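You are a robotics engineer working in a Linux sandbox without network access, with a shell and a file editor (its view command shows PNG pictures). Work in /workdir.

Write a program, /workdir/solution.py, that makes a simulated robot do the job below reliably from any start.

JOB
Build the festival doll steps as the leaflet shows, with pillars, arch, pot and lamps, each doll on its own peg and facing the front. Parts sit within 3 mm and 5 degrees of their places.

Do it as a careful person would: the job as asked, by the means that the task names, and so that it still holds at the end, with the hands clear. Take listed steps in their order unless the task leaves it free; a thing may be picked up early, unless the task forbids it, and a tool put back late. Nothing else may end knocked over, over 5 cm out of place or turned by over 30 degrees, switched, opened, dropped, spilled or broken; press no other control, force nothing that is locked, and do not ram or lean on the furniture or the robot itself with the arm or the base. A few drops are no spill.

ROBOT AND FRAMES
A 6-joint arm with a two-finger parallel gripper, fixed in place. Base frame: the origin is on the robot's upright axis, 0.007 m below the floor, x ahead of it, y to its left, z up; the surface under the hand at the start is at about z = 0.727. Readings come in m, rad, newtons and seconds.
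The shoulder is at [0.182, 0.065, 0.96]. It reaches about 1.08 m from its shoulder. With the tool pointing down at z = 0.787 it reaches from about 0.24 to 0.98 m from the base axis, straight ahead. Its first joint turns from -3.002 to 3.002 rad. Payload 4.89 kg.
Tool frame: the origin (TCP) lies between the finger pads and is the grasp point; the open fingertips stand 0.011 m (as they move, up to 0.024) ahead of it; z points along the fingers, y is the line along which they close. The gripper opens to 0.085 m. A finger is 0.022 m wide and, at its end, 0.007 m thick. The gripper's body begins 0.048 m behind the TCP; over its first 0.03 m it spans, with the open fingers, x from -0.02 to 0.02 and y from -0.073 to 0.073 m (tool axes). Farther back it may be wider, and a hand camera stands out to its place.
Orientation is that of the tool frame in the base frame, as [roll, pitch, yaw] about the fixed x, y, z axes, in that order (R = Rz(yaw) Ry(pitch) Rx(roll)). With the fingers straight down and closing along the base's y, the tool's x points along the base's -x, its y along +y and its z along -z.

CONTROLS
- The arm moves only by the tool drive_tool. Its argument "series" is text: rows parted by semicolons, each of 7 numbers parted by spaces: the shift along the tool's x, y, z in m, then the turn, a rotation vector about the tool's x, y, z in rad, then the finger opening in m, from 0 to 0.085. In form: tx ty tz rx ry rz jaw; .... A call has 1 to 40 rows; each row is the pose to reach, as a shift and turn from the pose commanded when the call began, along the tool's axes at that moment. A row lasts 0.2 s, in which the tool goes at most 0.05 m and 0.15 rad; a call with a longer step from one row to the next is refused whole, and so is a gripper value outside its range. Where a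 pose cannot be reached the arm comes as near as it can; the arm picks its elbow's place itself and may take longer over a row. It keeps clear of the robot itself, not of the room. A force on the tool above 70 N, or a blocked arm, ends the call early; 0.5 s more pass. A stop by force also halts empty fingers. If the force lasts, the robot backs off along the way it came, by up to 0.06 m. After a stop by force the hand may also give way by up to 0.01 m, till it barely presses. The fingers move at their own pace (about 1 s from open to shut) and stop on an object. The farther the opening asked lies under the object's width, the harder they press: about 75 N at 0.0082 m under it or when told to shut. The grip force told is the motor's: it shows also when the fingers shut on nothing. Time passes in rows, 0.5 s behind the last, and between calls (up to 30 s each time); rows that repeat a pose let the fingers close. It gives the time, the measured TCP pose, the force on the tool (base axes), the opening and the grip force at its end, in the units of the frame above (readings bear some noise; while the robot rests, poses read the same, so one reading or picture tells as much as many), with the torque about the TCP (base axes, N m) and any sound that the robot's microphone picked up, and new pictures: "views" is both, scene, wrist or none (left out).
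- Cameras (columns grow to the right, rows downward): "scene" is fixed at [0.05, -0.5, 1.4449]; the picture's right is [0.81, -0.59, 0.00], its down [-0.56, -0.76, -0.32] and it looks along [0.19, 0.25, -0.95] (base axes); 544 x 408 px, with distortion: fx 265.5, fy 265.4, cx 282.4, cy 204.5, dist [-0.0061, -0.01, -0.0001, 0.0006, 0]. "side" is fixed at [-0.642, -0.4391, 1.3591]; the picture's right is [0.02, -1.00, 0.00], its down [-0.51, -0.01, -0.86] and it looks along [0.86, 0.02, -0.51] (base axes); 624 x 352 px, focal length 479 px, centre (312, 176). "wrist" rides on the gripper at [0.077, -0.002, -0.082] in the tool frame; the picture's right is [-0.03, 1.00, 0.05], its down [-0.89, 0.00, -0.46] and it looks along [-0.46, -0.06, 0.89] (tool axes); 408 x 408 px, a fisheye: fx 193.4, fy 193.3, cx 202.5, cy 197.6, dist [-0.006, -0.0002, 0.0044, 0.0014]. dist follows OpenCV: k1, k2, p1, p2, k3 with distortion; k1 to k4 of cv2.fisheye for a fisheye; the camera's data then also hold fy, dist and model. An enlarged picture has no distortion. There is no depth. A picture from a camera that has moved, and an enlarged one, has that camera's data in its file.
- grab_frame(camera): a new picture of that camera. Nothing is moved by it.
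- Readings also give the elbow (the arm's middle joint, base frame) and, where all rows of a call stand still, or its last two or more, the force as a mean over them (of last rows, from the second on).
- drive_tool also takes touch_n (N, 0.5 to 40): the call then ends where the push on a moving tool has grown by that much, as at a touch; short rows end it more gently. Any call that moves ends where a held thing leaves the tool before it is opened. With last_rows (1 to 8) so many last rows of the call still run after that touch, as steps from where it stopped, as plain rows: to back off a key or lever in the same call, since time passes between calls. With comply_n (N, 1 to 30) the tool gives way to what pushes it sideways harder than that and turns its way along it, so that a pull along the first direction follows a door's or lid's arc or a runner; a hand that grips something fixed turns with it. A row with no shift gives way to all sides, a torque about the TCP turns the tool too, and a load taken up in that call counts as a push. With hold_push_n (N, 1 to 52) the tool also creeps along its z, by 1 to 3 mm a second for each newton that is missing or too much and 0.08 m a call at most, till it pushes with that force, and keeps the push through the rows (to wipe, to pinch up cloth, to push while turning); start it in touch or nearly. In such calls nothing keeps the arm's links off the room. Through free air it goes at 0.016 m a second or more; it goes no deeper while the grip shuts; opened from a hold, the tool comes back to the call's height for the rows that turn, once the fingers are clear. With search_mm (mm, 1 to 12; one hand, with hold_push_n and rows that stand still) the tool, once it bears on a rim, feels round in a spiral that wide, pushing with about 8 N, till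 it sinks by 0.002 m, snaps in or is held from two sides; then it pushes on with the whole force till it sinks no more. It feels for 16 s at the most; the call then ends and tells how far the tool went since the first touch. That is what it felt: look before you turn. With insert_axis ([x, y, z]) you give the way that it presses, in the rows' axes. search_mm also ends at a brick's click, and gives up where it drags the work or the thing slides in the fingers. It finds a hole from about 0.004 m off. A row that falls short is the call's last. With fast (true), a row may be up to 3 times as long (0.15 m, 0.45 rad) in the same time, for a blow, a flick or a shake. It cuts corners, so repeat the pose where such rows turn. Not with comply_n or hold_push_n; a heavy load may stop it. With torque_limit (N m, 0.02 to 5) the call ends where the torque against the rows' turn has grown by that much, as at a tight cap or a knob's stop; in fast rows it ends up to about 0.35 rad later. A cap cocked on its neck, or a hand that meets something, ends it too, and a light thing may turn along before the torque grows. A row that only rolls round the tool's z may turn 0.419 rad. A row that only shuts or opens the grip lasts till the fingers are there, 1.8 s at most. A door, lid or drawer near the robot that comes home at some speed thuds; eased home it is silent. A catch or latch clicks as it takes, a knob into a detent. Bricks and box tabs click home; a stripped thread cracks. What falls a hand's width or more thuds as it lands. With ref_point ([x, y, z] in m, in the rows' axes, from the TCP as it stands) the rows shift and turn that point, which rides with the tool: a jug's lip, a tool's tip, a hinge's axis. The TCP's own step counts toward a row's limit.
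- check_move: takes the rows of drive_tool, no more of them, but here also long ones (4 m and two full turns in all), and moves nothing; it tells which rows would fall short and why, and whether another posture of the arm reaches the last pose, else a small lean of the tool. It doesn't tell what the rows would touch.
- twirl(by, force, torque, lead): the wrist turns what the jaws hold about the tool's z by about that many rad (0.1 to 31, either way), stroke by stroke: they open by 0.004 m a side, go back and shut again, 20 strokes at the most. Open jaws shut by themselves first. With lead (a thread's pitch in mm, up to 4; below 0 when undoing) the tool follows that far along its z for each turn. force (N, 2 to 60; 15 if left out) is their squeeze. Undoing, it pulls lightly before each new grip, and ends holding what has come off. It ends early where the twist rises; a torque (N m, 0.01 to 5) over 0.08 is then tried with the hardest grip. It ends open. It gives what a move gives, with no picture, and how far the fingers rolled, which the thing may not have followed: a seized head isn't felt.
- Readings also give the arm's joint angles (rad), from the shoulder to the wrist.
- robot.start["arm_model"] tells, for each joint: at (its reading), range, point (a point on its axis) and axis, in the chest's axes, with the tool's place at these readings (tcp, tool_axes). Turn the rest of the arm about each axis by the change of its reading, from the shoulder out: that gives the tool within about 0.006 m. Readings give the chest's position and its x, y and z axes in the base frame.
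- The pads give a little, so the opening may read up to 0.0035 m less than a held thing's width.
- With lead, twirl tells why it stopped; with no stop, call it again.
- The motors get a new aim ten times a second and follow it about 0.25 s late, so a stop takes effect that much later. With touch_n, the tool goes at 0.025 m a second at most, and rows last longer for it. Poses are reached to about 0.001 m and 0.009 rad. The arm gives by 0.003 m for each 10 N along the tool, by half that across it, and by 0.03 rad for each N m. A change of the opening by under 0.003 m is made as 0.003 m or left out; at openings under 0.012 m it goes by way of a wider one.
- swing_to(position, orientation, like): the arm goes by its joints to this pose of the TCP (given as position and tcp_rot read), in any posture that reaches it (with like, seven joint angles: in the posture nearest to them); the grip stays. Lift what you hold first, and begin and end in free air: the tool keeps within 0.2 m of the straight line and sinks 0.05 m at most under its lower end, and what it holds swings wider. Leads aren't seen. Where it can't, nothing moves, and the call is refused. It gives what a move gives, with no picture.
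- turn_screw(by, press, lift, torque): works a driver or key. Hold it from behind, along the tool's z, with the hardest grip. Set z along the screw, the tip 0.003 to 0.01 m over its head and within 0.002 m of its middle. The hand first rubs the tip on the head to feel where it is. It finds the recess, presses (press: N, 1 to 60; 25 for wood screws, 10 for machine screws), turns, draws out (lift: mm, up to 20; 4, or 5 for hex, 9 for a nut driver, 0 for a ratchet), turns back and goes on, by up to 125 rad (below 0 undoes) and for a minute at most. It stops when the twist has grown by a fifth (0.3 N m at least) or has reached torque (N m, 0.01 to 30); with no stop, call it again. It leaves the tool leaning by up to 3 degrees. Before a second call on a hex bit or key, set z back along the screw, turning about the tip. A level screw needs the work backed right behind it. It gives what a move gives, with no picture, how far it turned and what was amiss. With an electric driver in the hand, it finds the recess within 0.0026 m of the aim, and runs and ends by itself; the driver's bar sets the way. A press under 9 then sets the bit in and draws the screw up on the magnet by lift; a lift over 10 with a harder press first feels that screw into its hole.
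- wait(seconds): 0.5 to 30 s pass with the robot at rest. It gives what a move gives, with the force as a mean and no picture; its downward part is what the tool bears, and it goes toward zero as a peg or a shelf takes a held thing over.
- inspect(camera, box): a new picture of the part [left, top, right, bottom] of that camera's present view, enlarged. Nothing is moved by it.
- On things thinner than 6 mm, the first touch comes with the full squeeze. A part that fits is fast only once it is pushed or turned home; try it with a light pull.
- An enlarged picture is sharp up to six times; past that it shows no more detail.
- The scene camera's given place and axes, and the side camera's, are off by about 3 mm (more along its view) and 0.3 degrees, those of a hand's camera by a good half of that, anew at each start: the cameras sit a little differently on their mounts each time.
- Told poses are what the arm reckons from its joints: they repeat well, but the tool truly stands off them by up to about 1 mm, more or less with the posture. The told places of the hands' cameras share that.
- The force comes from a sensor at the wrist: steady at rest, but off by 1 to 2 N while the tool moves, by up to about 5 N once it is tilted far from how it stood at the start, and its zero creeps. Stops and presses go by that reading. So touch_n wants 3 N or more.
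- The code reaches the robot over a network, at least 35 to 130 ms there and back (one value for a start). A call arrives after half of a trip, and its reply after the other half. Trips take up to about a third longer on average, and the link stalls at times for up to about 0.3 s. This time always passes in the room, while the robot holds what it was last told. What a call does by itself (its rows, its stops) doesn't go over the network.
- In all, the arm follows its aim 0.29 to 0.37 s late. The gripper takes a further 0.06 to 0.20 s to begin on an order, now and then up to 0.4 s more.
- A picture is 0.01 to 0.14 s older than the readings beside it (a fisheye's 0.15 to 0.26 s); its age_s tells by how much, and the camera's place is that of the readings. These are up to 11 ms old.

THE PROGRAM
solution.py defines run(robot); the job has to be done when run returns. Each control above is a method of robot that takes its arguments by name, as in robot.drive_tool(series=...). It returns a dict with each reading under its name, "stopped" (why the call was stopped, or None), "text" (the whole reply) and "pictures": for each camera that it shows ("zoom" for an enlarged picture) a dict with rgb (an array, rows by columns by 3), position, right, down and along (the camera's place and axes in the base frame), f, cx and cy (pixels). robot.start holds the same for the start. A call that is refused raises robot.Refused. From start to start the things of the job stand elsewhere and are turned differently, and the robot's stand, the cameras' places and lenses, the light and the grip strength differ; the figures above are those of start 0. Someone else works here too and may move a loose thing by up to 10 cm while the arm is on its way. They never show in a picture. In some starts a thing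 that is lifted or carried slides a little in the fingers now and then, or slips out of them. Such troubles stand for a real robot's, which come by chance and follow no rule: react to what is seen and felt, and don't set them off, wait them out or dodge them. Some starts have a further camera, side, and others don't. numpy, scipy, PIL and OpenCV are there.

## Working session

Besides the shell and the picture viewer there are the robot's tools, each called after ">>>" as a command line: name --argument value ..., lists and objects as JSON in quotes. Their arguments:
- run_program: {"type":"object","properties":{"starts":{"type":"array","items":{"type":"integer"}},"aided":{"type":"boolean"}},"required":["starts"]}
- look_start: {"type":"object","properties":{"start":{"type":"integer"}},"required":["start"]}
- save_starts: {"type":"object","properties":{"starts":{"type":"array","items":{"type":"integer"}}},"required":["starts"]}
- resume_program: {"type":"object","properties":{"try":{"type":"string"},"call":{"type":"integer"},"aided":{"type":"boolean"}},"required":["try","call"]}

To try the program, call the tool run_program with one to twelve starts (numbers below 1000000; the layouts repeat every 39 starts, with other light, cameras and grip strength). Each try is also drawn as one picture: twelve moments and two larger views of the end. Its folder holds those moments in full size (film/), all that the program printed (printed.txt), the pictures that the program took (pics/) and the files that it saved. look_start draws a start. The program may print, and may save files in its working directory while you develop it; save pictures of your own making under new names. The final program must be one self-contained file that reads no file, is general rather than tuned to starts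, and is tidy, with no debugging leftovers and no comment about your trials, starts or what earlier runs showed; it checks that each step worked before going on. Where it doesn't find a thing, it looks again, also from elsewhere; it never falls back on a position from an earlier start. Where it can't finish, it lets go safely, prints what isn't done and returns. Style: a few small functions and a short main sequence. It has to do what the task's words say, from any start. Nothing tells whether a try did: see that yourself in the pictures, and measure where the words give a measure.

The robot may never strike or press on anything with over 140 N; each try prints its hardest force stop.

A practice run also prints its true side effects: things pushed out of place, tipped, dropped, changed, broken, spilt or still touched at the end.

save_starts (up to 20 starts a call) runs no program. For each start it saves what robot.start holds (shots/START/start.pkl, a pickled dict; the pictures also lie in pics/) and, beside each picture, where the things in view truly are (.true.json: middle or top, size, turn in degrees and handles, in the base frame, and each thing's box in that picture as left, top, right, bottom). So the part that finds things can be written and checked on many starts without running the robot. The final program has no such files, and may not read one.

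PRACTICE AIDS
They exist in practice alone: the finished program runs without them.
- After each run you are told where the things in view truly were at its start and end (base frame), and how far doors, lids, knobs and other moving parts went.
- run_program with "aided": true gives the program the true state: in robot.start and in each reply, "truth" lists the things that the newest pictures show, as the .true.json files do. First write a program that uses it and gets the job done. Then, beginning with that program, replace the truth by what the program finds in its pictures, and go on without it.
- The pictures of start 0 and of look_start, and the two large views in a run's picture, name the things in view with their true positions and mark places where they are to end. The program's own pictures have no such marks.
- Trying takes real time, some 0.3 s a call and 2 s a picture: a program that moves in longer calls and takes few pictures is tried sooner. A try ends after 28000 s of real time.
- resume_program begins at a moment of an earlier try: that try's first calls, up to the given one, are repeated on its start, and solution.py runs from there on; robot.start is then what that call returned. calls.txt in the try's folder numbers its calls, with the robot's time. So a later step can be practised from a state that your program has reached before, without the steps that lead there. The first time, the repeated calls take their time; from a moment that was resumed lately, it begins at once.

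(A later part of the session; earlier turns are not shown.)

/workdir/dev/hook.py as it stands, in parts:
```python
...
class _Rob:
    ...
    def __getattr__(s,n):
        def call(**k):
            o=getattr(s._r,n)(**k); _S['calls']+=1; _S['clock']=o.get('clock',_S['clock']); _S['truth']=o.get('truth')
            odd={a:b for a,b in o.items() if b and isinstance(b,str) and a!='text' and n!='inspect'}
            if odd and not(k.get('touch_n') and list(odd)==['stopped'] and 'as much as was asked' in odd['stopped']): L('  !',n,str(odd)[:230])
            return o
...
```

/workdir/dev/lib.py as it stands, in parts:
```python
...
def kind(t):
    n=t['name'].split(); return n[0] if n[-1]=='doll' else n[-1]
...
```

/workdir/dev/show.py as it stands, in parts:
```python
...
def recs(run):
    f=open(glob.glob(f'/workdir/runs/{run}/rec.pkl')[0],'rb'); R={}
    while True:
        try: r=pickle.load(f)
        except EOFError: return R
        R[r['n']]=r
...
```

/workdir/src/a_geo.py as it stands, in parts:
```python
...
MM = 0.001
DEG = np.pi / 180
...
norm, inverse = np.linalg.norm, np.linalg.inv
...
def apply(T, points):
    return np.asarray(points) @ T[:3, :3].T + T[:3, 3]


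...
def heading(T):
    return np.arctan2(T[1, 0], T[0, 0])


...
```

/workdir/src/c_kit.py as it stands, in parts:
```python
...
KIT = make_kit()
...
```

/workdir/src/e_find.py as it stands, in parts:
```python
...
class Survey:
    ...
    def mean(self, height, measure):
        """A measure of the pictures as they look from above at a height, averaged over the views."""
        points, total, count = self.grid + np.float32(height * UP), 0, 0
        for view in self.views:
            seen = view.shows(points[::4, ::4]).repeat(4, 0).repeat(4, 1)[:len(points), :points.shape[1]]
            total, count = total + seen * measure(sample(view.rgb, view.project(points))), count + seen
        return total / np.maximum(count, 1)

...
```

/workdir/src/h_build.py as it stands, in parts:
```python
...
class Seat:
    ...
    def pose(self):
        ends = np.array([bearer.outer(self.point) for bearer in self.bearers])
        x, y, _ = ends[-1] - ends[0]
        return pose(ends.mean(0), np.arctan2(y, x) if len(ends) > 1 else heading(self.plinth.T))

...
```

```bash
cd /workdir && for s in 9 16; do echo == $s; sed -n '/fit examine lamp/,$p' runs/019_start$s/log.txt | head -14 | cut -c1-150; done; echo == 35;  sed -n '/fit examine pillar/,$p' runs/019_start35/log.txt | grep -v "fit examine\|fit pick" | cut -c1-150; for s in 0 1 9 16 17 35; do echo == $s; grep "TROUBLE\|NOT SEATED\|! drive\|turn_aside" runs/019_start$s/log.txt | cut -c1-170; done
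```

```text
== 9
574/947   fit examine lamp [121] q0.72 [0.4 1.0 1.2][-1.2 0.8 -0.0]
577/950   fit examine lamp [121, 122] q0.73 [-0.7 -0.7 -1.3][-0.2 0.0 -0.0]
579/950 PICK lamp put yaw -10 lean -0 [0 0 39] room 15.0
582/954   fit pick lamp [123] q0.62 [-0.5 0.2 0.0][0.0 -0.0 -0.0]
587/967   width 23.8
590/971   hold lamp [124] free q0.83 [1.5 0.2 -3.4] final q0.82 [1.5 0.2 -3.4] [-1.0 -1.8 0.0]
590/971   fit insert plinth [124] q0.92 [0.1 -0.0 0.0][0.0 0.0 0.1]
594/977   ! drive_tool {'stopped': "stopped in row 4: the force on the tool changed by as much as was asked; the commanded pose now lies on the row's 
594/977   insert from [-0.0 0.5 11.7][0.2 0.1 0.0] to [-0.2 0.6 11.0] F [0.1 -0.5 0.8] STOP
596/980   hold lamp [125] free q0.83 [-0.2 0.4 0.4] final q0.83 [0.1 0.3 -0.0] [0.0 0.0 0.0]
596/980   fit insert plinth [125] q0.92 [-0.1 -0.3 0.0][0.0 0.0 0.0]
600/988   ! drive_tool {'stopped': "stopped in row 10: the force on the tool changed by as much as was asked; the commanded pose now lies on the row's
600/988   insert from [0.4 -0.2 11.8][-0.1 -0.2 0.0] to [1.5 -0.6 4.3] F [-0.5 -0.2 1.0] STOP
602/990   hold lamp [126] free q0.82 [0.6 -0.3 -0.2] final q0.82 [0.4 -0.3 0.0] [0.0 -0.2 0.0]
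== 16
751/1265   fit examine lamp [149] q0.73 [0.1 0.9 1.1][-1.1 0.8 -0.0]
754/1269   fit examine lamp [149, 150] q0.73 [-0.5 -0.6 -1.1][-0.3 -0.2 0.0]
756/1269 PICK lamp put yaw -10 lean -0 [0 0 40] room 15.5
759/1273   fit pick lamp [151] q0.62 [-0.4 0.1 0.0][0.0 -0.0 0.0]
764/1286   width 23.6
767/1290   hold lamp [152] free q0.80 [1.8 0.3 -3.7] final q0.80 [1.7 0.3 -3.7] [-1.5 -2.0 0.0]
767/1290   fit insert plinth [152] q0.91 [0.5 0.2 0.0][0.0 0.0 0.0]
770/1296   ! drive_tool {'stopped': "stopped in row 4: the force on the tool changed by as much as was asked; the commanded pose now lies on the row's
770/1296   insert from [0.2 -0.4 11.4][-0.2 0.0 -0.0] to [0.8 -0.3 10.4] F [0.4 -0.3 0.3] STOP
772/1298   hold lamp [153] free q0.83 [-0.2 -0.0 -0.2] final q0.82 [-0.2 -0.0 -0.0] [-0.1 0.2 -0.0]
772/1298   fit insert plinth [153] q0.91 [-0.2 0.1 0.0][0.0 0.0 -0.0]
775/1303   ! drive_tool {'stopped': "stopped in row 3: the force on the tool changed by as much as was asked; the commanded pose now lies on the row's
775/1303   insert from [-0.3 0.1 12.0][0.2 -0.1 0.0] to [-0.3 0.1 11.6] F [-0.1 -0.3 0.8] STOP
777/1306   hold lamp [154] free q0.83 [0.1 -0.0 0.1] final q0.83 [0.2 0.0 0.0] [-0.0 0.2 -0.0]
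== 35
337/547 PICK pillar put yaw -100 lean -0 [0 -0 82] room 28.9
346/565   width 21.5
349/568   hold pillar [75] free q0.77 [0.5 -0.1 -0.6] final q0.77 [0.2 -0.1 0.0] [-0.0 0.3 -0.0]
349/568   fit insert side [75] q0.84 [0.3 0.1 0.0][-0.0 -0.0 -0.0]
352/577   ! drive_tool {'stopped': "stopped in row 22: the force on the tool changed by as much as was asked; the commanded pose now lies on the row's
352/577   insert from [0.5 0.2 20.9][-0.0 0.1 0.0] to [0.3 0.1 0.8] F [-0.2 -0.6 0.9] STOP
360/588 SEATED pillar [0.0 0.3 0.9] tilt 0.1 turn 0.0
368/594 PICK pillar put yaw -100 lean -0 [0 -0 82] room 19.9
375/607   width 21.0
378/612   hold pillar [81] free q0.78 [0.0 0.0 0.5] final q0.78 [0.2 0.0 0.0] [0.1 0.3 0.0]
378/612   fit insert side [81] q0.76 [-0.7 0.1 0.0][0.0 -0.0 -0.0]
382/622   ! drive_tool {'stopped': "stopped in row 25: the force on the tool changed by as much as was asked; the commanded pose now lies on the row's
382/622   insert from [0.4 -0.0 20.9][0.2 -0.0 0.1] to [-0.1 -0.5 0.1] F [0.0 -0.2 0.6] STOP
390/632 SEATED pillar [0.3 -0.4 0.4] tilt 0.0 turn 0.1
398/640 PICK arch put yaw -180 lean -0 [0 -0 39] room 14.9
406/656   width 12.1
409/660   hold arch [87] free q0.73 [-0.6 0.7 -3.4] final q0.74 [-0.6 0.9 -3.4] [0.2 -3.2 -0.7]
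409/660   fit insert pillar [87] q0.00 [-0.0 0.0 0.0][0.0 -0.0 -0.0]
409/660   fit insert pillar [87] q0.00 [0.0 0.0 0.0][0.0 0.0 -0.0]
410/663   ! drive_tool {'stopped': "stopped in row 8: the force on the tool changed by as much as was asked; the commanded pose now lies on the row's 
410/663   insert from [-0.0 -2.5 41.6][-0.0 -3.3 0.8] to [1.0 -3.4 15.4] F [0.3 0.2 2.6] STOP
412/665   hold arch [88] free q0.73 [-0.2 0.2 0.0] final q0.72 [-0.2 0.2 -0.0] [-0.1 -0.2 0.0]
412/665   fit insert pillar [88] q0.00 [-0.0 0.0 0.0][0.0 -0.0 -0.0]
412/665   fit insert pillar [88] q0.00 [0.0 0.0 0.0][0.0 0.0 -0.0]
413/668   ! drive_tool {'stopped': "stopped in row 7: the force on the tool changed by as much as was asked; the commanded pose now lies on the row's 
413/668   insert from [-0.9 -2.5 37.3][0.0 0.1 -0.3] to [0.1 -2.5 16.3] F [0.2 -0.7 1.4] STOP
415/670   hold arch [89] free q0.73 [-0.2 -0.2 -0.6] final q0.73 [-0.2 -0.3 -0.0] [0.0 -0.0 -0.0]
415/670   fit insert pillar [89] q0.00 [-0.0 0.0 0.0][0.0 -0.0 -0.0]
415/670   fit insert pillar [89] q0.00 [0.0 0.0 0.0][0.0 0.0 -0.0]
416/672   ! drive_tool {'stopped': "stopped in row 7: the force on the tool changed by as much as was asked; the commanded pose now lies on the row's 
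416/672   insert from [0.4 -3.8 37.5][0.3 0.2 0.1] to [1.5 -2.2 16.7] F [0.0 0.4 1.5] STOP
418/675   hold arch [90] free q0.74 [0.5 0.5 -0.5] final q0.74 [0.5 0.5 0.0] [0.0 0.2 0.0]
418/675   fit insert pillar [90] q0.00 [-0.0 0.0 0.0][0.0 -0.0 -0.0]
418/675   fit insert pillar [90] q0.00 [0.0 0.0 0.0][0.0 0.0 -0.0]
419/677   ! drive_tool {'stopped': "stopped in row 7: the force on the tool changed by as much as was asked; the commanded pose now lies on the row's 
419/677   insert from [0.1 -2.5 37.0][0.2 0.5 0.1] to [0.2 -1.0 15.6] F [-0.2 0.2 2.4] STOP
421/680   hold arch [91] free q0.74 [-0.1 -0.4 -0.7] final q0.73 [0.0 -0.5 0.0] [-0.1 -0.2 -0.0]
421/680   fit insert pillar [91] q0.00 [-0.0 0.0 0.0][0.0 -0.0 -0.0]
421/680   fit insert pillar [91] q0.00 [0.0 0.0 0.0][0.0 0.0 -0.0]
422/682   ! drive_tool {'stopped': "stopped in row 7: the force on the tool changed by as much as was asked; the commanded pose now lies on the row's 
422/682   insert from [-0.7 -2.9 36.7][0.2 0.3 0.1] to [-0.9 -2.6 16.4] F [0.1 0.5 2.5] STOP
424/684   hold arch [92] free q0.70 [-0.1 0.4 -0.3] final q0.70 [-0.1 0.4 -0.0] [0.0 0.1 0.1]
424/684   fit insert pillar [92] q0.00 [-0.0 0.0 0.0][0.0 -0.0 -0.0]
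424/684   fit insert pillar [92] q0.00 [0.0 0.0 0.0][0.0 0.0 -0.0]
429/693   ! drive_tool {'stopped': "stopped in row 8: the force on the tool changed by as much as was asked; the commanded pose now lies on the row's 
429/693   insert from [0.1 -1.2 10.9][0.1 0.2 0.0] to [-1.3 -1.1 7.7] F [1.0 0.1 -3.8] STOP
431/695   hold arch [93] free q0.74 [-0.4 0.2 -0.3] final q0.72 [-0.8 0.1 -0.0] [-0.6 -4.0 0.1]
431/695   fit insert pillar [93] q0.00 [-0.0 0.0 0.0][0.0 -0.0 -0.0]
431/695   fit insert pillar [93] q0.00 [0.0 0.0 0.0][0.0 0.0 -0.0]
436/702   ! drive_tool {'stopped': "stopped in row 4: the force on the tool changed by as much as was asked; the commanded pose now lies on the row's 
436/702   insert from [0.3 -1.4 11.8][0.2 -0.0 0.3] to [0.5 -0.8 11.7] F [0.8 0.0 -5.3] STOP
438/705   hold arch [94] free q0.72 [-0.4 -0.4 0.4] final q0.74 [-0.7 -0.4 -0.1] [0.3 -2.7 -0.1]
438/705   fit insert pillar [94] q0.84 [-0.5 -0.6 0.0][0.0 -0.0 -0.0]
438/705   fit insert pillar [94] q0.00 [0.0 0.0 0.0][0.0 0.0 -0.0]
443/713   ! drive_tool {'stopped': "stopped in row 9: the force on the tool changed by as much as was asked; the commanded pose now lies on the row's 
443/713   insert from [1.0 -0.6 12.2][0.1 0.4 0.1] to [-0.6 -0.2 6.1] F [0.4 0.5 -7.2] STOP
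444/715 TROUBLE the arch does not go home insert<put<build<run<run
== 0
68/136   ! drive_tool {'stopped': "stopped in row 20: the force on the tool changed by as much as was asked; the commanded pose now lies on the row's line, as far along a
102/188   ! drive_tool {'stopped': "stopped in row 19: the force on the tool changed by as much as was asked; the commanded pose now lies on the row's line, as far along 
136/238   ! drive_tool {'stopped': "stopped in row 16: the force on the tool changed by as much as was asked; the commanded pose now lies on the row's line, as far along 
167/282   ! drive_tool {'stopped': "stopped in row 15: the force on the tool changed by as much as was asked; the commanded pose now lies on the row's line, as far along 
197/331   ! drive_tool {'stopped': "stopped in row 35: the force on the tool changed by as much as was asked; the commanded pose now lies on the row's line, as far along 
226/374   ! drive_tool {'stopped': "stopped in row 13: the force on the tool changed by as much as was asked; the commanded pose now lies on the row's line, as far along 
258/420   ! drive_tool {'stopped': "stopped in row 14: the force on the tool changed by as much as was asked; the commanded pose now lies on the row's line, as far along 
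288/470   ! drive_tool {'stopped': "stopped in row 14: the force on the tool changed by as much as was asked; the commanded pose now lies on the row's line, as far along 
317/513   ! drive_tool {'stopped': "stopped in row 23: the force on the tool changed by as much as was asked; the commanded pose now lies on the row's line, as far along 
349/560   ! drive_tool {'stopped': "stopped in row 25: the force on the tool changed by as much as was asked; the commanded pose now lies on the row's line, as far along 
381/607   ! drive_tool {'stopped': "stopped in row 15: the force on the tool changed by as much as was asked; the commanded pose now lies on the row's line, as far along 
410/658   ! drive_tool {'stopped': "stopped in row 15: the force on the tool changed by as much as was asked; the commanded pose now lies on the row's line, as far along 
441/706   ! drive_tool {'stopped': "stopped in row 8: the force on the tool changed by as much as was asked; the commanded pose now lies on the row's line, as far along a
448/716   ! drive_tool {'stopped': "stopped in row 6: the force on the tool changed by as much as was asked; the commanded pose now lies on the row's line, as far along a
455/726   ! drive_tool {'stopped': "stopped in row 7: the force on the tool changed by as much as was asked; the commanded pose now lies on the row's line, as far along a
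462/738   ! drive_tool {'stopped': "stopped in row 13: the force on the tool changed by as much as was asked; the commanded pose now lies on the row's line, as far along 
497/792   ! drive_tool {'stopped': "stopped in row 7: the force on the tool changed by as much as was asked; the commanded pose now lies on the row's line, as far along a
504/803   ! drive_tool {'stopped': "stopped in row 9: the force on the tool changed by as much as was asked; the commanded pose now lies on the row's line, as far along a
511/814   ! drive_tool {'stopped': "stopped in row 8: the force on the tool changed by as much as was asked; the commanded pose now lies on the row's line, as far along a
518/826   ! drive_tool {'stopped': "stopped in row 15: the force on the tool changed by as much as was asked; the commanded pose now lies on the row's line, as far along 
526/835 NOT SEATED yellow [0.2 -1.1 -0.3] tilt 0.4 turn -3.0
545/861   ! drive_tool {'stopped': "stopped in row 4: the force on the tool changed by as much as was asked; the commanded pose now lies on the row's line, as far along a
551/872   ! drive_tool {'stopped': "stopped in row 13: the force on the tool changed by as much as was asked; the commanded pose now lies on the row's line, as far along 
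581/917   ! drive_tool {'stopped': "stopped in row 14: the force on the tool changed by as much as was asked; the commanded pose now lies on the row's line, as far along 
612/963   ! drive_tool {'stopped': "stopped in row 13: the force on the tool changed by as much as was asked; the commanded pose now lies on the row's line, as far along 
643/1010   ! drive_tool {'stopped': "stopped in row 13: the force on the tool changed by as much as was asked; the commanded pose now lies on the row's line, as far along
672/1050   ! drive_tool {'stopped': "stopped in row 3: the force on the tool changed by as much as was asked; the commanded pose now lies on the row's line, as far along 
679/1060   ! drive_tool {'stopped': "stopped in row 6: the force on the tool changed by as much as was asked; the commanded pose now lies on the row's line, as far along 
684/1068   ! drive_tool {'stopped': "stopped in row 4: the force on the tool changed by as much as was asked; the commanded pose now lies on the row's line, as far along 
691/1077   ! drive_tool {'stopped': "stopped in row 3: the force on the tool changed by as much as was asked; the commanded pose now lies on the row's line, as far along 
696/1086   ! drive_tool {'stopped': "stopped in row 11: the force on the tool changed by as much as was asked; the commanded pose now lies on the row's line, as far along
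703/1096   ! drive_tool {'stopped': "stopped in row 4: the force on the tool changed by as much as was asked; the commanded pose now lies on the row's line, as far along 
708/1104   ! drive_tool {'stopped': "stopped in row 4: the force on the tool changed by as much as was asked; the commanded pose now lies on the row's line, as far along 
715/1113   ! drive_tool {'stopped': "stopped in row 4: the force on the tool changed by as much as was asked; the commanded pose now lies on the row's line, as far along 
716/1116 TROUBLE the lamp does not go home insert<put<build<run<run
== 1
67/135   ! drive_tool {'stopped': "stopped in row 19: the force on the tool changed by as much as was asked; the commanded pose now lies on the row's line, as far along a
99/183   ! drive_tool {'stopped': "stopped in row 18: the force on the tool changed by as much as was asked; the commanded pose now lies on the row's line, as far along a
131/233   ! drive_tool {'stopped': "stopped in row 14: the force on the tool changed by as much as was asked; the commanded pose now lies on the row's line, as far along 
163/280   ! drive_tool {'stopped': "stopped in row 12: the force on the tool changed by as much as was asked; the commanded pose now lies on the row's line, as far along 
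170/293   ! drive_tool {'stopped': "stopped in row 13: the force on the tool changed by as much as was asked; the commanded pose now lies on the row's line, as far along 
200/340   ! drive_tool {'stopped': "stopped in row 30: the force on the tool changed by as much as was asked; the commanded pose now lies on the row's line, as far along 
206/355   ! drive_tool {'stopped': "stopped in row 33: the force on the tool changed by as much as was asked; the commanded pose now lies on the row's line, as far along 
240/406   ! drive_tool {'stopped': "stopped in row 12: the force on the tool changed by as much as was asked; the commanded pose now lies on the row's line, as far along 
270/454   ! drive_tool {'stopped': "stopped in row 11: the force on the tool changed by as much as was asked; the commanded pose now lies on the row's line, as far along 
301/512   ! drive_tool {'stopped': "stopped in row 14: the force on the tool changed by as much as was asked; the commanded pose now lies on the row's line, as far along 
332/566   ! drive_tool {'stopped': "stopped in row 23: the force on the tool changed by as much as was asked; the commanded pose now lies on the row's line, as far along 
< truncated lines 137-213 >
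...ce on the tool changed by as much as was asked; the commanded pose now lies on the row's line, as far along a
498/843   ! drive_tool {'stopped': "stopped in row 16: the force on the tool changed by as much as was asked; the commanded pose now lies on the row's line, as far along 
531/910   ! drive_tool {'stopped': "stopped in row 10: the force on the tool changed by as much as was asked; the commanded pose now lies on the row's line, as far along 
536/920   ! drive_tool {'stopped': "stopped in row 15: the force on the tool changed by as much as was asked; the commanded pose now lies on the row's line, as far along 
565/973   ! drive_tool {'stopped': "stopped in row 15: the force on the tool changed by as much as was asked; the commanded pose now lies on the row's line, as far along 
573/983 NOT SEATED orange [-0.1 0.4 -0.9] tilt 0.3 turn -52.2
589/1011   ! drive_tool {'stopped': "stopped in row 15: the force on the tool changed by as much as was asked; the commanded pose now lies on the row's line, as far along
619/1060   ! drive_tool {'stopped': "stopped in row 6: the force on the tool changed by as much as was asked; the commanded pose now lies on the row's line, as far along 
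626/1071   ! drive_tool {'stopped': "stopped in row 7: the force on the tool changed by as much as was asked; the commanded pose now lies on the row's line, as far along 
631/1079   ! drive_tool {'stopped': "stopped in row 5: the force on the tool changed by as much as was asked; the commanded pose now lies on the row's line, as far along 
636/1087   ! drive_tool {'stopped': "stopped in row 5: the force on the tool changed by as much as was asked; the commanded pose now lies on the row's line, as far along 
642/1097   ! drive_tool {'stopped': "stopped in row 7: the force on the tool changed by as much as was asked; the commanded pose now lies on the row's line, as far along 
649/1109   ! drive_tool {'stopped': "stopped in row 6: the force on the tool changed by as much as was asked; the commanded pose now lies on the row's line, as far along 
655/1120   ! drive_tool {'stopped': "stopped in row 14: the force on the tool changed by as much as was asked; the commanded pose now lies on the row's line, as far along
663/1130 NOT SEATED white [0.4 0.5 -0.3] tilt 0.7 turn -5.1
679/1154   ! drive_tool {'stopped': "stopped in row 6: the force on the tool changed by as much as was asked; the commanded pose now lies on the row's line, as far along 
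684/1162   ! drive_tool {'stopped': "stopped in row 6: the force on the tool changed by as much as was asked; the commanded pose now lies on the row's line, as far along 
689/1171   ! drive_tool {'stopped': "stopped in row 5: the force on the tool changed by as much as was asked; the commanded pose now lies on the row's line, as far along 
694/1179   ! drive_tool {'stopped': "stopped in row 6: the force on the tool changed by as much as was asked; the commanded pose now lies on the row's line, as far along 
700/1189   ! drive_tool {'stopped': "stopped in row 8: the force on the tool changed by as much as was asked; the commanded pose now lies on the row's line, as far along 
705/1199   ! drive_tool {'stopped': "stopped in row 14: the force on the tool changed by as much as was asked; the commanded pose now lies on the row's line, as far along
740/1250   ! drive_tool {'stopped': "stopped in row 15: the force on the tool changed by as much as was asked; the commanded pose now lies on the row's line, as far along
770/1296   ! drive_tool {'stopped': "stopped in row 4: the force on the tool changed by as much as was asked; the commanded pose now lies on the row's line, as far along 
775/1303   ! drive_tool {'stopped': "stopped in row 3: the force on the tool changed by as much as was asked; the commanded pose now lies on the row's line, as far along 
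780/1311   ! drive_tool {'stopped': "stopped in row 3: the force on the tool changed by as much as was asked; the commanded pose now lies on the row's line, as far along 
785/1319   ! drive_tool {'stopped': "stopped in row 3: the force on the tool changed by as much as was asked; the commanded pose now lies on the row's line, as far along 
792/1330   ! drive_tool {'stopped': "stopped in row 5: the force on the tool changed by as much as was asked; the commanded pose now lies on the row's line, as far along 
797/1338   ! drive_tool {'stopped': "stopped in row 7: the force on the tool changed by as much as was asked; the commanded pose now lies on the row's line, as far along 
803/1348   ! drive_tool {'stopped': "stopped in row 5: the force on the tool changed by as much as was asked; the commanded pose now lies on the row's line, as far along 
810/1358   ! drive_tool {'stopped': "stopped in row 4: the force on the tool changed by as much as was asked; the commanded pose now lies on the row's line, as far along 
811/1361 TROUBLE the lamp does not go home insert<put<build<run<run
== 17
69/132   ! drive_tool {'stopped': "stopped in row 8: the force on the tool changed by as much as was asked; the commanded pose now lies on the row's line, as far along as
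75/144   ! drive_tool {'stopped': "stopped in row 19: the force on the tool changed by as much as was asked; the commanded pose now lies on the row's line, as far along a
107/194   ! drive_tool {'stopped': "stopped in row 8: the force on the tool changed by as much as was asked; the commanded pose now lies on the row's line, as far along a
114/207   ! drive_tool {'stopped': "stopped in row 20: the force on the tool changed by as much as was asked; the commanded pose now lies on the row's line, as far along 
146/258   ! drive_tool {'stopped': "stopped in row 14: the force on the tool changed by as much as was asked; the commanded pose now lies on the row's line, as far along 
177/304   ! drive_tool {'stopped': "stopped in row 14: the force on the tool changed by as much as was asked; the commanded pose now lies on the row's line, as far along 
209/355   ! drive_tool {'stopped': "stopped in row 33: the force on the tool changed by as much as was asked; the commanded pose now lies on the row's line, as far along 
240/403   ! drive_tool {'stopped': "stopped in row 13: the force on the tool changed by as much as was asked; the commanded pose now lies on the row's line, as far along 
269/447   ! drive_tool {'stopped': "stopped in row 15: the force on the tool changed by as much as was asked; the commanded pose now lies on the row's line, as far along 
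299/497   ! drive_tool {'stopped': "stopped in row 14: the force on the tool changed by as much as was asked; the commanded pose now lies on the row's line, as far along 
307/507 NOT SEATED green [0.4 -0.3 0.3] tilt 0.2 turn -3.1
324/532   ! drive_tool {'stopped': "stopped in row 14: the force on the tool changed by as much as was asked; the commanded pose now lies on the row's line, as far along 
355/578   ! drive_tool {'stopped': "stopped in row 23: the force on the tool changed by as much as was asked; the commanded pose now lies on the row's line, as far along 
387/626   ! drive_tool {'stopped': "stopped in row 23: the force on the tool changed by as much as was asked; the commanded pose now lies on the row's line, as far along 
416/672   ! drive_tool {'stopped': "stopped in row 16: the force on the tool changed by as much as was asked; the commanded pose now lies on the row's line, as far along 
449/730   ! drive_tool {'stopped': "stopped in row 16: the force on the tool changed by as much as was asked; the commanded pose now lies on the row's line, as far along 
467/748 PICK blue turn_aside yaw 40 lean 15 [3 2 42] room 7.0
477/775   ! drive_tool {'stopped': "stopped in row 12: the force on the tool changed by as much as was asked; the commanded pose now lies on the row's line, as far along 
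501/814   ! drive_tool {'stopped': "stopped in row 15: the force on the tool changed by as much as was asked; the commanded pose now lies on the row's line, as far along 
533/864   ! drive_tool {'stopped': "stopped in row 15: the force on the tool changed by as much as was asked; the commanded pose now lies on the row's line, as far along 
567/916   ! drive_tool {'stopped': "stopped in row 15: the force on the tool changed by as much as was asked; the commanded pose now lies on the row's line, as far along 
597/961   ! drive_tool {'stopped': "stopped in row 14: the force on the tool changed by as much as was asked; the commanded pose now lies on the row's line, as far along 
605/972 NOT SEATED white [0.6 -0.2 -0.8] tilt 0.6 turn 3.4
621/996   ! drive_tool {'stopped': "stopped in row 14: the force on the tool changed by as much as was asked; the commanded pose now lies on the row's line, as far along 
629/1006 NOT SEATED white [0.0 0.2 -0.4] tilt 0.6 turn -3.9
646/1032   ! drive_tool {'stopped': "stopped in row 13: the force on the tool changed by as much as was asked; the commanded pose now lies on the row's line, as far along
676/1077   ! drive_tool {'stopped': "stopped in row 14: the force on the tool changed by as much as was asked; the commanded pose now lies on the row's line, as far along
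707/1124   ! drive_tool {'stopped': "stopped in row 10: the force on the tool changed by as much as was asked; the commanded pose now lies on the row's line, as far along
713/1133   ! drive_tool {'stopped': "stopped in row 4: the force on the tool changed by as much as was asked; the commanded pose now lies on the row's line, as far along 
718/1140   ! drive_tool {'stopped': "stopped in row 4: the force on the tool changed by as much as was asked; the commanded pose now lies on the row's line, as far along 
724/1149   ! drive_tool {'stopped': "stopped in row 5: the force on the tool changed by as much as was asked; the commanded pose now lies on the row's line, as far along 
729/1158   ! drive_tool {'stopped': "stopped in row 11: the force on the tool changed by as much as was asked; the commanded pose now lies on the row's line, as far along
736/1169   ! drive_tool {'stopped': "stopped in row 5: the force on the tool changed by as much as was asked; the commanded pose now lies on the row's line, as far along 
742/1178   ! drive_tool {'stopped': "stopped in row 5: the force on the tool changed by as much as was asked; the commanded pose now lies on the row's line, as far along 
749/1188   ! drive_tool {'stopped': "stopped in row 4: the force on the tool changed by as much as was asked; the commanded pose now lies on the row's line, as far along 
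750/1190 TROUBLE the lamp does not go home insert<put<build<run<run
== 35
64/122   ! drive_tool {'stopped': "stopped in row 9: the force on the tool changed by as much as was asked; the commanded pose now lies on the row's line, as far along as
69/131   ! drive_tool {'stopped': "stopped in row 9: the force on the tool changed by as much as was asked; the commanded pose now lies on the row's line, as far along as
74/139   ! drive_tool {'stopped': "stopped in row 9: the force on the tool changed by as much as was asked; the commanded pose now lies on the row's line, as far along as
79/148   ! drive_tool {'stopped': "stopped in row 9: the force on the tool changed by as much as was asked; the commanded pose now lies on the row's line, as far along as
84/156   ! drive_tool {'stopped': "stopped in row 9: the force on the tool changed by as much as was asked; the commanded pose now lies on the row's line, as far along as
89/164   ! drive_tool {'stopped': "stopped in row 9: the force on the tool changed by as much as was asked; the commanded pose now lies on the row's line, as far along as
94/173   ! drive_tool {'stopped': "stopped in row 9: the force on the tool changed by as much as was asked; the commanded pose now lies on the row's line, as far along as
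101/185   ! drive_tool {'stopped': "stopped in row 18: the force on the tool changed by as much as was asked; the commanded pose now lies on the row's line, as far along 
133/232   ! drive_tool {'stopped': "stopped in row 20: the force on the tool changed by as much as was asked; the commanded pose now lies on the row's line, as far along 
164/282   ! drive_tool {'stopped': "stopped in row 16: the force on the tool changed by as much as was asked; the commanded pose now lies on the row's line, as far along 
196/329   ! drive_tool {'stopped': "stopped in row 16: the force on the tool changed by as much as was asked; the commanded pose now lies on the row's line, as far along 
226/378   ! drive_tool {'stopped': "stopped in row 34: the force on the tool changed by as much as was asked; the commanded pose now lies on the row's line, as far along 
256/423   ! drive_tool {'stopped': "stopped in row 16: the force on the tool changed by as much as was asked; the commanded pose now lies on the row's line, as far along 
290/484   ! drive_tool {'stopped': "stopped in row 16: the force on the tool changed by as much as was asked; the commanded pose now lies on the row's line, as far along 
321/531   ! drive_tool {'stopped': "stopped in row 16: the force on the tool changed by as much as was asked; the commanded pose now lies on the row's line, as far along 
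352/577   ! drive_tool {'stopped': "stopped in row 22: the force on the tool changed by as much as was asked; the commanded pose now lies on the row's line, as far along 
382/622   ! drive_tool {'stopped': "stopped in row 25: the force on the tool changed by as much as was asked; the commanded pose now lies on the row's line, as far along 
410/663   ! drive_tool {'stopped': "stopped in row 8: the force on the tool changed by as much as was asked; the commanded pose now lies on the row's line, as far along a
413/668   ! drive_tool {'stopped': "stopped in row 7: the force on the tool changed by as much as was asked; the commanded pose now lies on the row's line, as far along a
416/672   ! drive_tool {'stopped': "stopped in row 7: the force on the tool changed by as much as was asked; the commanded pose now lies on the row's line, as far along a
419/677   ! drive_tool {'stopped': "stopped in row 7: the force on the tool changed by as much as was asked; the commanded pose now lies on the row's line, as far along a
422/682   ! drive_tool {'stopped': "stopped in row 7: the force on the tool changed by as much as was asked; the commanded pose now lies on the row's line, as far along a
429/693   ! drive_tool {'stopped': "stopped in row 8: the force on the tool changed by as much as was asked; the commanded pose now lies on the row's line, as far along a
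436/702   ! drive_tool {'stopped': "stopped in row 4: the force on the tool changed by as much as was asked; the commanded pose now lies on the row's line, as far along a
443/713   ! drive_tool {'stopped': "stopped in row 9: the force on the tool changed by as much as was asked; the commanded pose now lies on the row's line, as far along a
444/715 TROUBLE the arch does not go home insert<put<build<run<run
```

```bash
cd /workdir && cat > dev/sum.py <<'EOF'
import sys,re,glob
for d in sys.argv[1:]:
  for f in sorted(glob.glob(f'/workdir/runs/{d}/log.txt')):
    out=[]
    for l in open(f):
        t=l.split()
        if 'PICK' in l: out.append('\n'*0+'| %s %s%s'%(t[0].split('/')[0],t[2],'' if t[3]=='put' else '('+t[3]+')'))
        elif 'insert from' in l: out.append(re.search(r'to \[\S+ \S+ (\S+)\]',l)[1])
        elif 'NOT SEATED' in l: out.append('NOT'+l.split('NOT SEATED')[1].strip('\n').replace(t[3],''))
        elif 'TROUBLE' in l: out.append('TROUBLE@'+t[0].split('/')[0]+':'+' '.join(t[2:-1])[:90])
        elif '! drive' in l and 'as much as was asked' not in l: out.append('!'+l.split('! drive_tool')[1][:110].strip())
        elif ' hold ' in l:
            m=re.search(r'final q(\S+) \[(.*?)\] \[(.*?)\]',l); a=[abs(float(x)) for x in (m[2]+' '+m[3]).split()]
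            if max(a)>2.5: out.append('slid[%s][%s]'%(m[2],m[3]))
    print('==',f.split('/')[-2],' '.join(out))
EOF
python3 dev/sum.py '019*'; grep -m1 "as much" runs/019_start0/log.txt; python3 -m dev.show 019_start9 121n 122n 124r 124n 125n 126n 127n 128n
```

```text
== 019_start0 | 51 side -0.1 | 84 side -0.3 | 118 tread -0.5 | 152 tread -0.3 | 183 tread -0.7 | 213 pot 2.1 | 242 red 2.4 | 275 green 1.1 | 304 pillar 0.3 | 333 pillar -0.1 | 365 arch 0.5 | 397 pink -0.4 | 426 blue 7.1 7.6 7.2 1.0 | 479 yellow 6.6 6.0 7.6 0.2 NOT  [0.2 -1.1 -0.3] tilt 0.4 turn -3.0 | 528 yellow slid[1.6 0.1 -3.4][0.2 -2.5 -0.1] 10.1 0.6 | 567 orange -0.2 | 597 white 1.3 | 628 purple slid[0.8 -0.2 -2.8][0.1 -2.0 -0.0] 1.6 | 659 lamp slid[2.1 -0.2 -4.1][-0.1 -1.2 -0.0] 10.6 8.9 10.3 10.6 3.7 10.6 10.5 10.7 TROUBLE@716:the lamp does not go home
== 019_start1 | 50 side -0.5 | 83 side -0.1 | 115 tread 0.4 | 147 tread 3.7 2.2 | 186 tread 2.5 0.2 | 222 pot 1.9 | 256 red 2.1 | 288 green -0.4 | 318 pillar 1.0 | 348 pillar 0.8 | 382 arch 0.9 | 413 pink 0.5 | 443 blue 2.0 NOT  [-0.3 0.1 -0.8] tilt 0.5 turn -3.2 | 469 blue 8.7 8.7 1.5 | 512 yellow 0.1 | 545 orange 2.0 NOT  [0.3 -0.1 -0.5] tilt 0.4 turn 4.9 | 568 orange 1.7 | 599 white 0.6 NOT  [0.8 0.1 -0.4] tilt 0.7 turn 3.6 | 623 white 1.5 NOT  [0.2 0.1 -0.3] tilt 0.6 turn -3.2 | 649 white 0.1 NOT  [1.2 0.3 -0.2] tilt 0.6 turn 3.6 | 676 white 0.4 | 708 purple -0.1 | 738 lamp slid[2.4 -0.8 -4.7][1.6 -2.5 0.4] 5.2 5.5 12.3 8.8 5.4 5.2 5.4 12.3 TROUBLE@801:the lamp does not go home
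== 019_start16 | 50 side -0.3 | 81 side 2.1 | 113 tread 0.0 | 142 tread 1.8 | 172 tread 0.1 | 206 pot 0.9 | 238 red -0.2 | 268 green 7.6 -0.3 NOT  [0.9 0.3 0.4] tilt 0.1 turn -3.3 | 301 green 0.5 | 332 pillar 0.9 | 363 pillar 0.9 | 392 arch 0.1 | 421 pink -0.6 NOT  [0.8 0.1 -0.7] tilt 0.4 turn -5.0 | 447 pink -1.0 | 478 blue 5.2 -0.5 | 515 yellow 5.6 -0.4 | 552 orange -0.4 NOT  [-0.1 0.4 -0.9] tilt 0.3 turn -52.2 | 575 orange -0.6 | 605 white 7.4 7.1 9.2 8.9 7.4 7.5 1.4 NOT  [0.4 0.5 -0.3] tilt 0.7 turn -5.1 | 665 white slid[0.7 -0.7 -2.8][0.2 -3.2 -0.0] 8.1 8.9 9.9 slid[-0.4 -0.4 2.1][-0.4 2.9 0.1] 8.0 6.8 0.6 | 725 purple -0.4 | 756 lamp slid[1.7 0.3 -3.7][-1.5 -2.0 0.0] 10.4 11.6 11.4 11.5 9.7 7.8 9.7 11.5 TROUBLE@811:the lamp does not go home
== 019_start17 | 50 side 10.1 0.3 | 91 side 10.1 0.0 | 130 tread 0.9 | 162 tread 2.0 | 193 tread 1.0 | 225 pot 1.7 | 256 red -0.1 | 285 green 0.1 NOT  [0.4 -0.3 0.3] tilt 0.2 turn -3.1 | 309 green 0.5 | 340 pillar 0.3 | 371 pillar 1.0 | 403 arch -0.7 | 433 pink -0.6 | 467 blue(turn_aside) | 487 blue -0.3 | 517 yellow -0.4 | 549 orange -0.1 | 583 white 0.0 NOT  [0.6 -0.2 -0.8] tilt 0.6 turn 3.4 | 607 white 0.7 NOT  [0.0 0.2 -0.4] tilt 0.6 turn -3.9 | 631 white slid[0.5 -0.5 -2.0][0.0 -2.7 -0.0] 1.9 | 662 purple 0.0 | 692 lamp slid[1.4 0.7 -3.0][-0.1 -1.1 -0.0] 3.8 10.6 10.5 9.3 3.5 8.5 10.8 9.5 TROUBLE@750:the lamp does not go home
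== 019_start35 | 50 side 9.7 8.9 9.9 10.6 10.3 10.6 9.8 -0.5 | 117 side 0.1 | 149 tread 0.2 | 180 tread 0.0 | 212 tread 0.3 | 242 pot -0.1 | 272 red -0.5 | 306 green -0.0 | 337 pillar 0.8 | 368 pillar 0.1 | 398 arch slid[-0.6 0.9 -3.4][0.2 -3.2 -0.7] 15.4 16.3 16.7 15.6 16.4 7.7 slid[-0.8 0.1 -0.0][-0.6 -4.0 0.1] 11.7 slid[-0.7 -0.4 -0.1][0.3 -2.7 -0.1] 6.1 TROUBLE@444:the arch does not go home
== 019_start9 | 50 side 9.1 -0.6 | 88 side -0.3 | 121 tread 0.3 | 153 tread 1.0 | 185 tread 4.3 0.4 | 219 pot -0.2 | 249 red -0.0 | 279 green 0.8 | 310 pillar 0.7 | 340 pillar 0.6 | 369 arch 0.6 | 398 pink -1.0 | 428 blue -0.6 | 459 yellow -0.8 | 489 orange -0.4 | 518 white 1.8 | 548 purple -0.2 | 579 lamp slid[1.5 0.2 -3.4][-1.0 -1.8 0.0] 11.0 4.3 11.0 4.3 9.6 11.0 10.9 11.0 TROUBLE@633:the lamp does not go home
68/136   ! drive_tool {'stopped': "stopped in row 20: the force on the tool changed by as much as was asked; the commanded pose now lies on the row's line, as far along as the tool got", 'stopped in row 20': "the force on the tool changed by as much as
```

View /workdir/v/a.png

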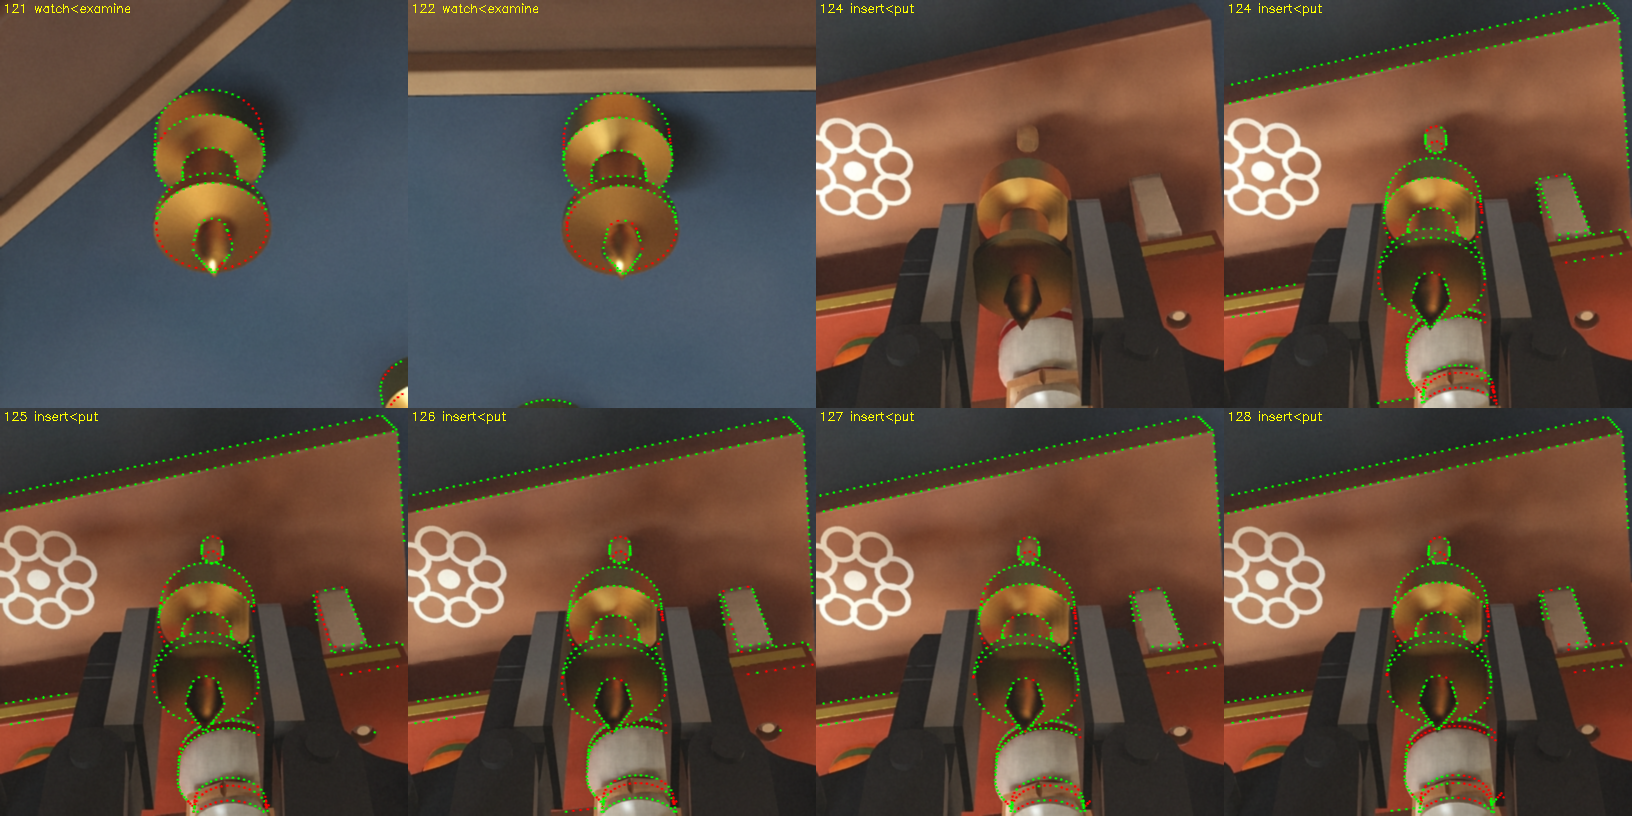

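```bash
cd /workdir && cat > /tmp/a.py <<'EOF'
from dev.show import *
R=recs('019_start9')
for t in R[124]['truth']: print({k:v for k,v in t.items() if k not in('box',)})
print([t['name'] for t in R[121]['truth']])
EOF
PYTHONPATH=. python3 /tmp/a.py | cut -c1-330; sed -i "s/list(odd)==\['stopped'\] and 'as much as was asked' in odd\['stopped'\]/'as much as was asked' in odd.get('stopped','') and len(odd)<3/" dev/hook.py; grep -n "as much" dev/hook.py
```

```text
59:            if odd and not(k.get('touch_n') and 'as much as was asked' in odd.get('stopped','') and len(odd)<3): L('  !',n,str(odd)[:230])Traceback (most recent call last):
  File "/tmp/a.py", line 1, in <module>
    from dev.show import *
  File "/workdir/dev/show.py", line 1, in <module>
    from dev.lib import *
  File "/workdir/dev/lib.py", line 1, in <module>
    from dev.util import mont,pickle,json,rect
  File "/workdir/dev/util.py", line 2, in <module>
    from base import *
  File "/workdir/dev/base.py", line 1, in <module>
    import numpy as np, cv2, pickle, json
ModuleNotFoundError: No module named 'cv2'
```

```bash
cd /workdir && echo $PYTHONPATH; cat > py <<'EOF'
#!/bin/sh
cd /workdir; PYTHONPATH=/workdir:$PYTHONPATH exec python3 "$@"
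EOF
chmod +x py; ./py /tmp/a.py | cut -c1-330
```

```text
{'name': 'doll steps plinth', 'centre': [0.434, -0.337, 0.733], 'size': [0.226, 0.203, 0.024], 'yaw': -135.0, 'tilt': 0, 'foot_top_z': [0.72, 0.745]}
{'name': 'white stepped side', 'centre': [0.51, -0.286, 0.797], 'size': [0.009, 0.141, 0.141], 'yaw': -136.0, 'tilt': 0, 'foot_top_z': [0.726, 0.867]}
{'name': 'white stepped side', 'centre': [0.382, -0.412, 0.797], 'size': [0.009, 0.141, 0.141], 'yaw': -135.0, 'tilt': 0, 'foot_top_z': [0.726, 0.867]}
{'name': 'red tread', 'centre': [0.446, -0.348, 0.812], 'size': [0.207, 0.045, 0.017], 'yaw': 44.0, 'tilt': 0, 'foot_top_z': [0.803, 0.82]}
{'name': 'red tread', 'centre': [0.479, -0.383, 0.849], 'size': [0.207, 0.045, 0.017], 'yaw': 44.0, 'tilt': 0, 'foot_top_z': [0.841, 0.858]}
{'name': 'red tread', 'centre': [0.413, -0.316, 0.774], 'size': [0.207, 0.045, 0.017], 'yaw': 44.0, 'tilt': 0, 'foot_top_z': [0.766, 0.783]}
{'name': 'gold pillar', 'centre': [0.543, -0.32, 0.896], 'size': [0.021, 0.021, 0.091], 'yaw': 26.0, 'tilt': 0, 'foot_top_z': [0.85, 0.942]}
{'name': 'gold pillar', 'centre': [0.415, -0.445, 0.896], 'size': [0.021, 0.021, 0.091], 'yaw': -155.0, 'tilt': 0, 'foot_top_z': [0.85, 0.942]}
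{'name': 'green arch', 'centre': [0.479, -0.382, 0.955], 'size': [0.203, 0.017, 0.043], 'yaw': 45.0, 'tilt': 0, 'foot_top_z': [0.933, 0.977]}
{'name': 'white doll', 'centre': [0.451, -0.28, 0.798], 'size': [0.028, 0.028, 0.046], 'yaw': -136.0, 'tilt': 0, 'foot_top_z': [0.775, 0.821]}
{'name': 'orange doll', 'centre': [0.413, -0.315, 0.801], 'size': [0.026, 0.026, 0.052], 'yaw': -137.0, 'tilt': 0, 'foot_top_z': [0.775, 0.827]}
{'name': 'purple doll', 'centre': [0.376, -0.352, 0.798], 'size': [0.028, 0.028, 0.046], 'yaw': -136.0, 'tilt': 0, 'foot_top_z': [0.775, 0.821]}
{'name': 'blue doll', 'centre': [0.483, -0.313, 0.841], 'size': [0.024, 0.024, 0.056], 'yaw': -137.0, 'tilt': 0, 'foot_top_z': [0.813, 0.869]}
{'name': 'pink doll', 'centre': [0.446, -0.348, 0.84], 'size': [0.026, 0.026, 0.054], 'yaw': -135.0, 'tilt': 0, 'foot_top_z': [0.813, 0.866]}
{'name': 'yellow doll', 'centre': [0.409, -0.384, 0.841], 'size': [0.024, 0.024, 0.056], 'yaw': -136.0, 'tilt': 0, 'foot_top_z': [0.813, 0.869]}
{'name': 'red doll', 'centre': [0.516, -0.346, 0.882], 'size': [0.024, 0.024, 0.064], 'yaw': -134.0, 'tilt': 0, 'foot_top_z': [0.85, 0.914]}
['doll steps plinth', 'white stepped side', 'white stepped side', 'red tread', 'red tread', 'red tread', 'gold pillar', 'gold pillar', 'green arch', 'white doll', 'orange doll', 'purple doll', 'blue doll', 'pink doll', 'yellow doll', 'red doll']
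```

```bash
cd /workdir && cat > dev/err.py <<'EOF'
from dev.show import *
def terr(r,name,T):
    """true - estimated centre, base frame, mm"""
    c=apply(T,KIT[name].box.mean(0)*r['size']); ts=[t for t in r['truth'] or [] if kind(t)==name and norm(t['centre']-c)<0.02]
    return (np.array(ts[0]['centre'])-c)/MM if ts else np.full(3,np.nan), (ts[0] if ts else None)
if __name__=='__main__':
  np.set_printoptions(precision=1,suppress=True,floatmode='fixed',sign=' ')
  for run in sys.argv[1:]:
    R=recs(run); print('==',run,'lens',R[30]['lens'][:3]/MM,R[30]['lens'][3:6]/DEG)
    for n,r in R.items():
        if r['by'].startswith('insert') and not R[n-1]['by'].startswith('insert'):
            name,T,_=r['parts'][r['held']]; A=r['T'][:3,:3]; A=pose(yaw=heading(r['T']))[:3,:3]
            e0,_=terr(R[n-1],name,R[n-1]['parts'][r['held']][1]); e1,t=terr(r,name,T)
            seated=[(norm(Q[:3,3]-T[:3,3]+[0,0,.05]),m,Q) for m,Q,s in r['parts'] if (s or m=='plinth') and m in dict(side='plinth',lamp='plinth',tread='side',pillar='side',arch='pillar').get(name,'tread')]
            _,m,Q=min(seated,key=lambda s:s[0]); e2,_=terr(r,m,Q)
            if t: print('%3d %-6s'%(n,name),'table',e0@pose(yaw=heading(R[n-1]['T']))[:3,:3],'hand',e1@A,'tilt',t['tilt'],'bearer',e2@A)
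EOF
./py dev/err.py 019_start0 019_start16 019_start35
```

```text
== 019_start0 lens [ 0.4 -0.3 -2.5] [ 0.1 -0.1 -0.0]
108 yellow table [ 0.2  0.2  0.2] hand [ 3.0  0.9 -1.7] tilt 1 bearer [ 0.6 -0.6  0.5]
== 019_start16 lens [-0.5  0.4 -4.1] [ 0.1 -0.2  0.1]
 95 pink   table [-0.5 -0.3  0.4] hand [ 1.0  0.9 -1.1] tilt 1 bearer [-0.9 -0.1 -0.2]
119 orange table [-0.3 -1.0  1.1] hand [ 2.8 -1.3  0.7] tilt 0 bearer [-0.1 -0.4  0.2]
135 white  table [-0.3 -0.3  0.5] hand [ 3.1 -0.3 -0.8] tilt 1 bearer [ 0.8 -0.5  0.2]
== 019_start35 lens [-2.3 -0.2  0.2] [ 0.1 -0.2 -0.0]
```

```bash
cd /workdir && cat > /tmp/a.py <<'EOF'
from dev.err import *
R=recs('019_start16')
for n in (17,19,20,21,93,94,95,96,134,135,136,137):
    r=R[n]; print(n,r['by'],len(r['truth']),r['held'])
    if r['held']:
        name,T,_=r['parts'][r['held']]; print('  ',name,apply(T,KIT[name].box.mean(0)*r['size']).round(4),[t['centre'] for t in r['truth'] if kind(t)==name], r['T'][:3,3])
EOF
./py /tmp/a.py | cut -c1-330
```

```text
17 watch<examine 16 None
19 pick<pick 16 None
20 insert<put 16 1
   side [0.4776 0.2371 0.8394] [[0.476, 0.189, 0.8], [0.439, 0.126, 0.848]] [0.4877 0.1289 0.8839]
21 watch<examine 16 None
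93 watch<examine 16 None
94 pick<pick 16 None
95 insert<put 16 16
   pink [0.4449 0.0339 0.8901] [[0.444, 0.033, 0.889]] [0.4393 0.033  0.9032]
96 watch<examine 16 None
134 pick<pick 16 None
135 insert<put 16 18
   white [0.3961 0.0839 0.8468] [[0.393, 0.084, 0.846]] [0.3887 0.0841 0.864 ]
136 insert<put 16 18
   white [0.3899 0.0836 0.8482] [[0.395, 0.085, 0.843]] [0.3925 0.0847 0.8616]
137 insert<put 16 18
   white [0.3923 0.0844 0.8457] [[0.396, 0.084, 0.844]] [0.3937 0.0839 0.8623]
```

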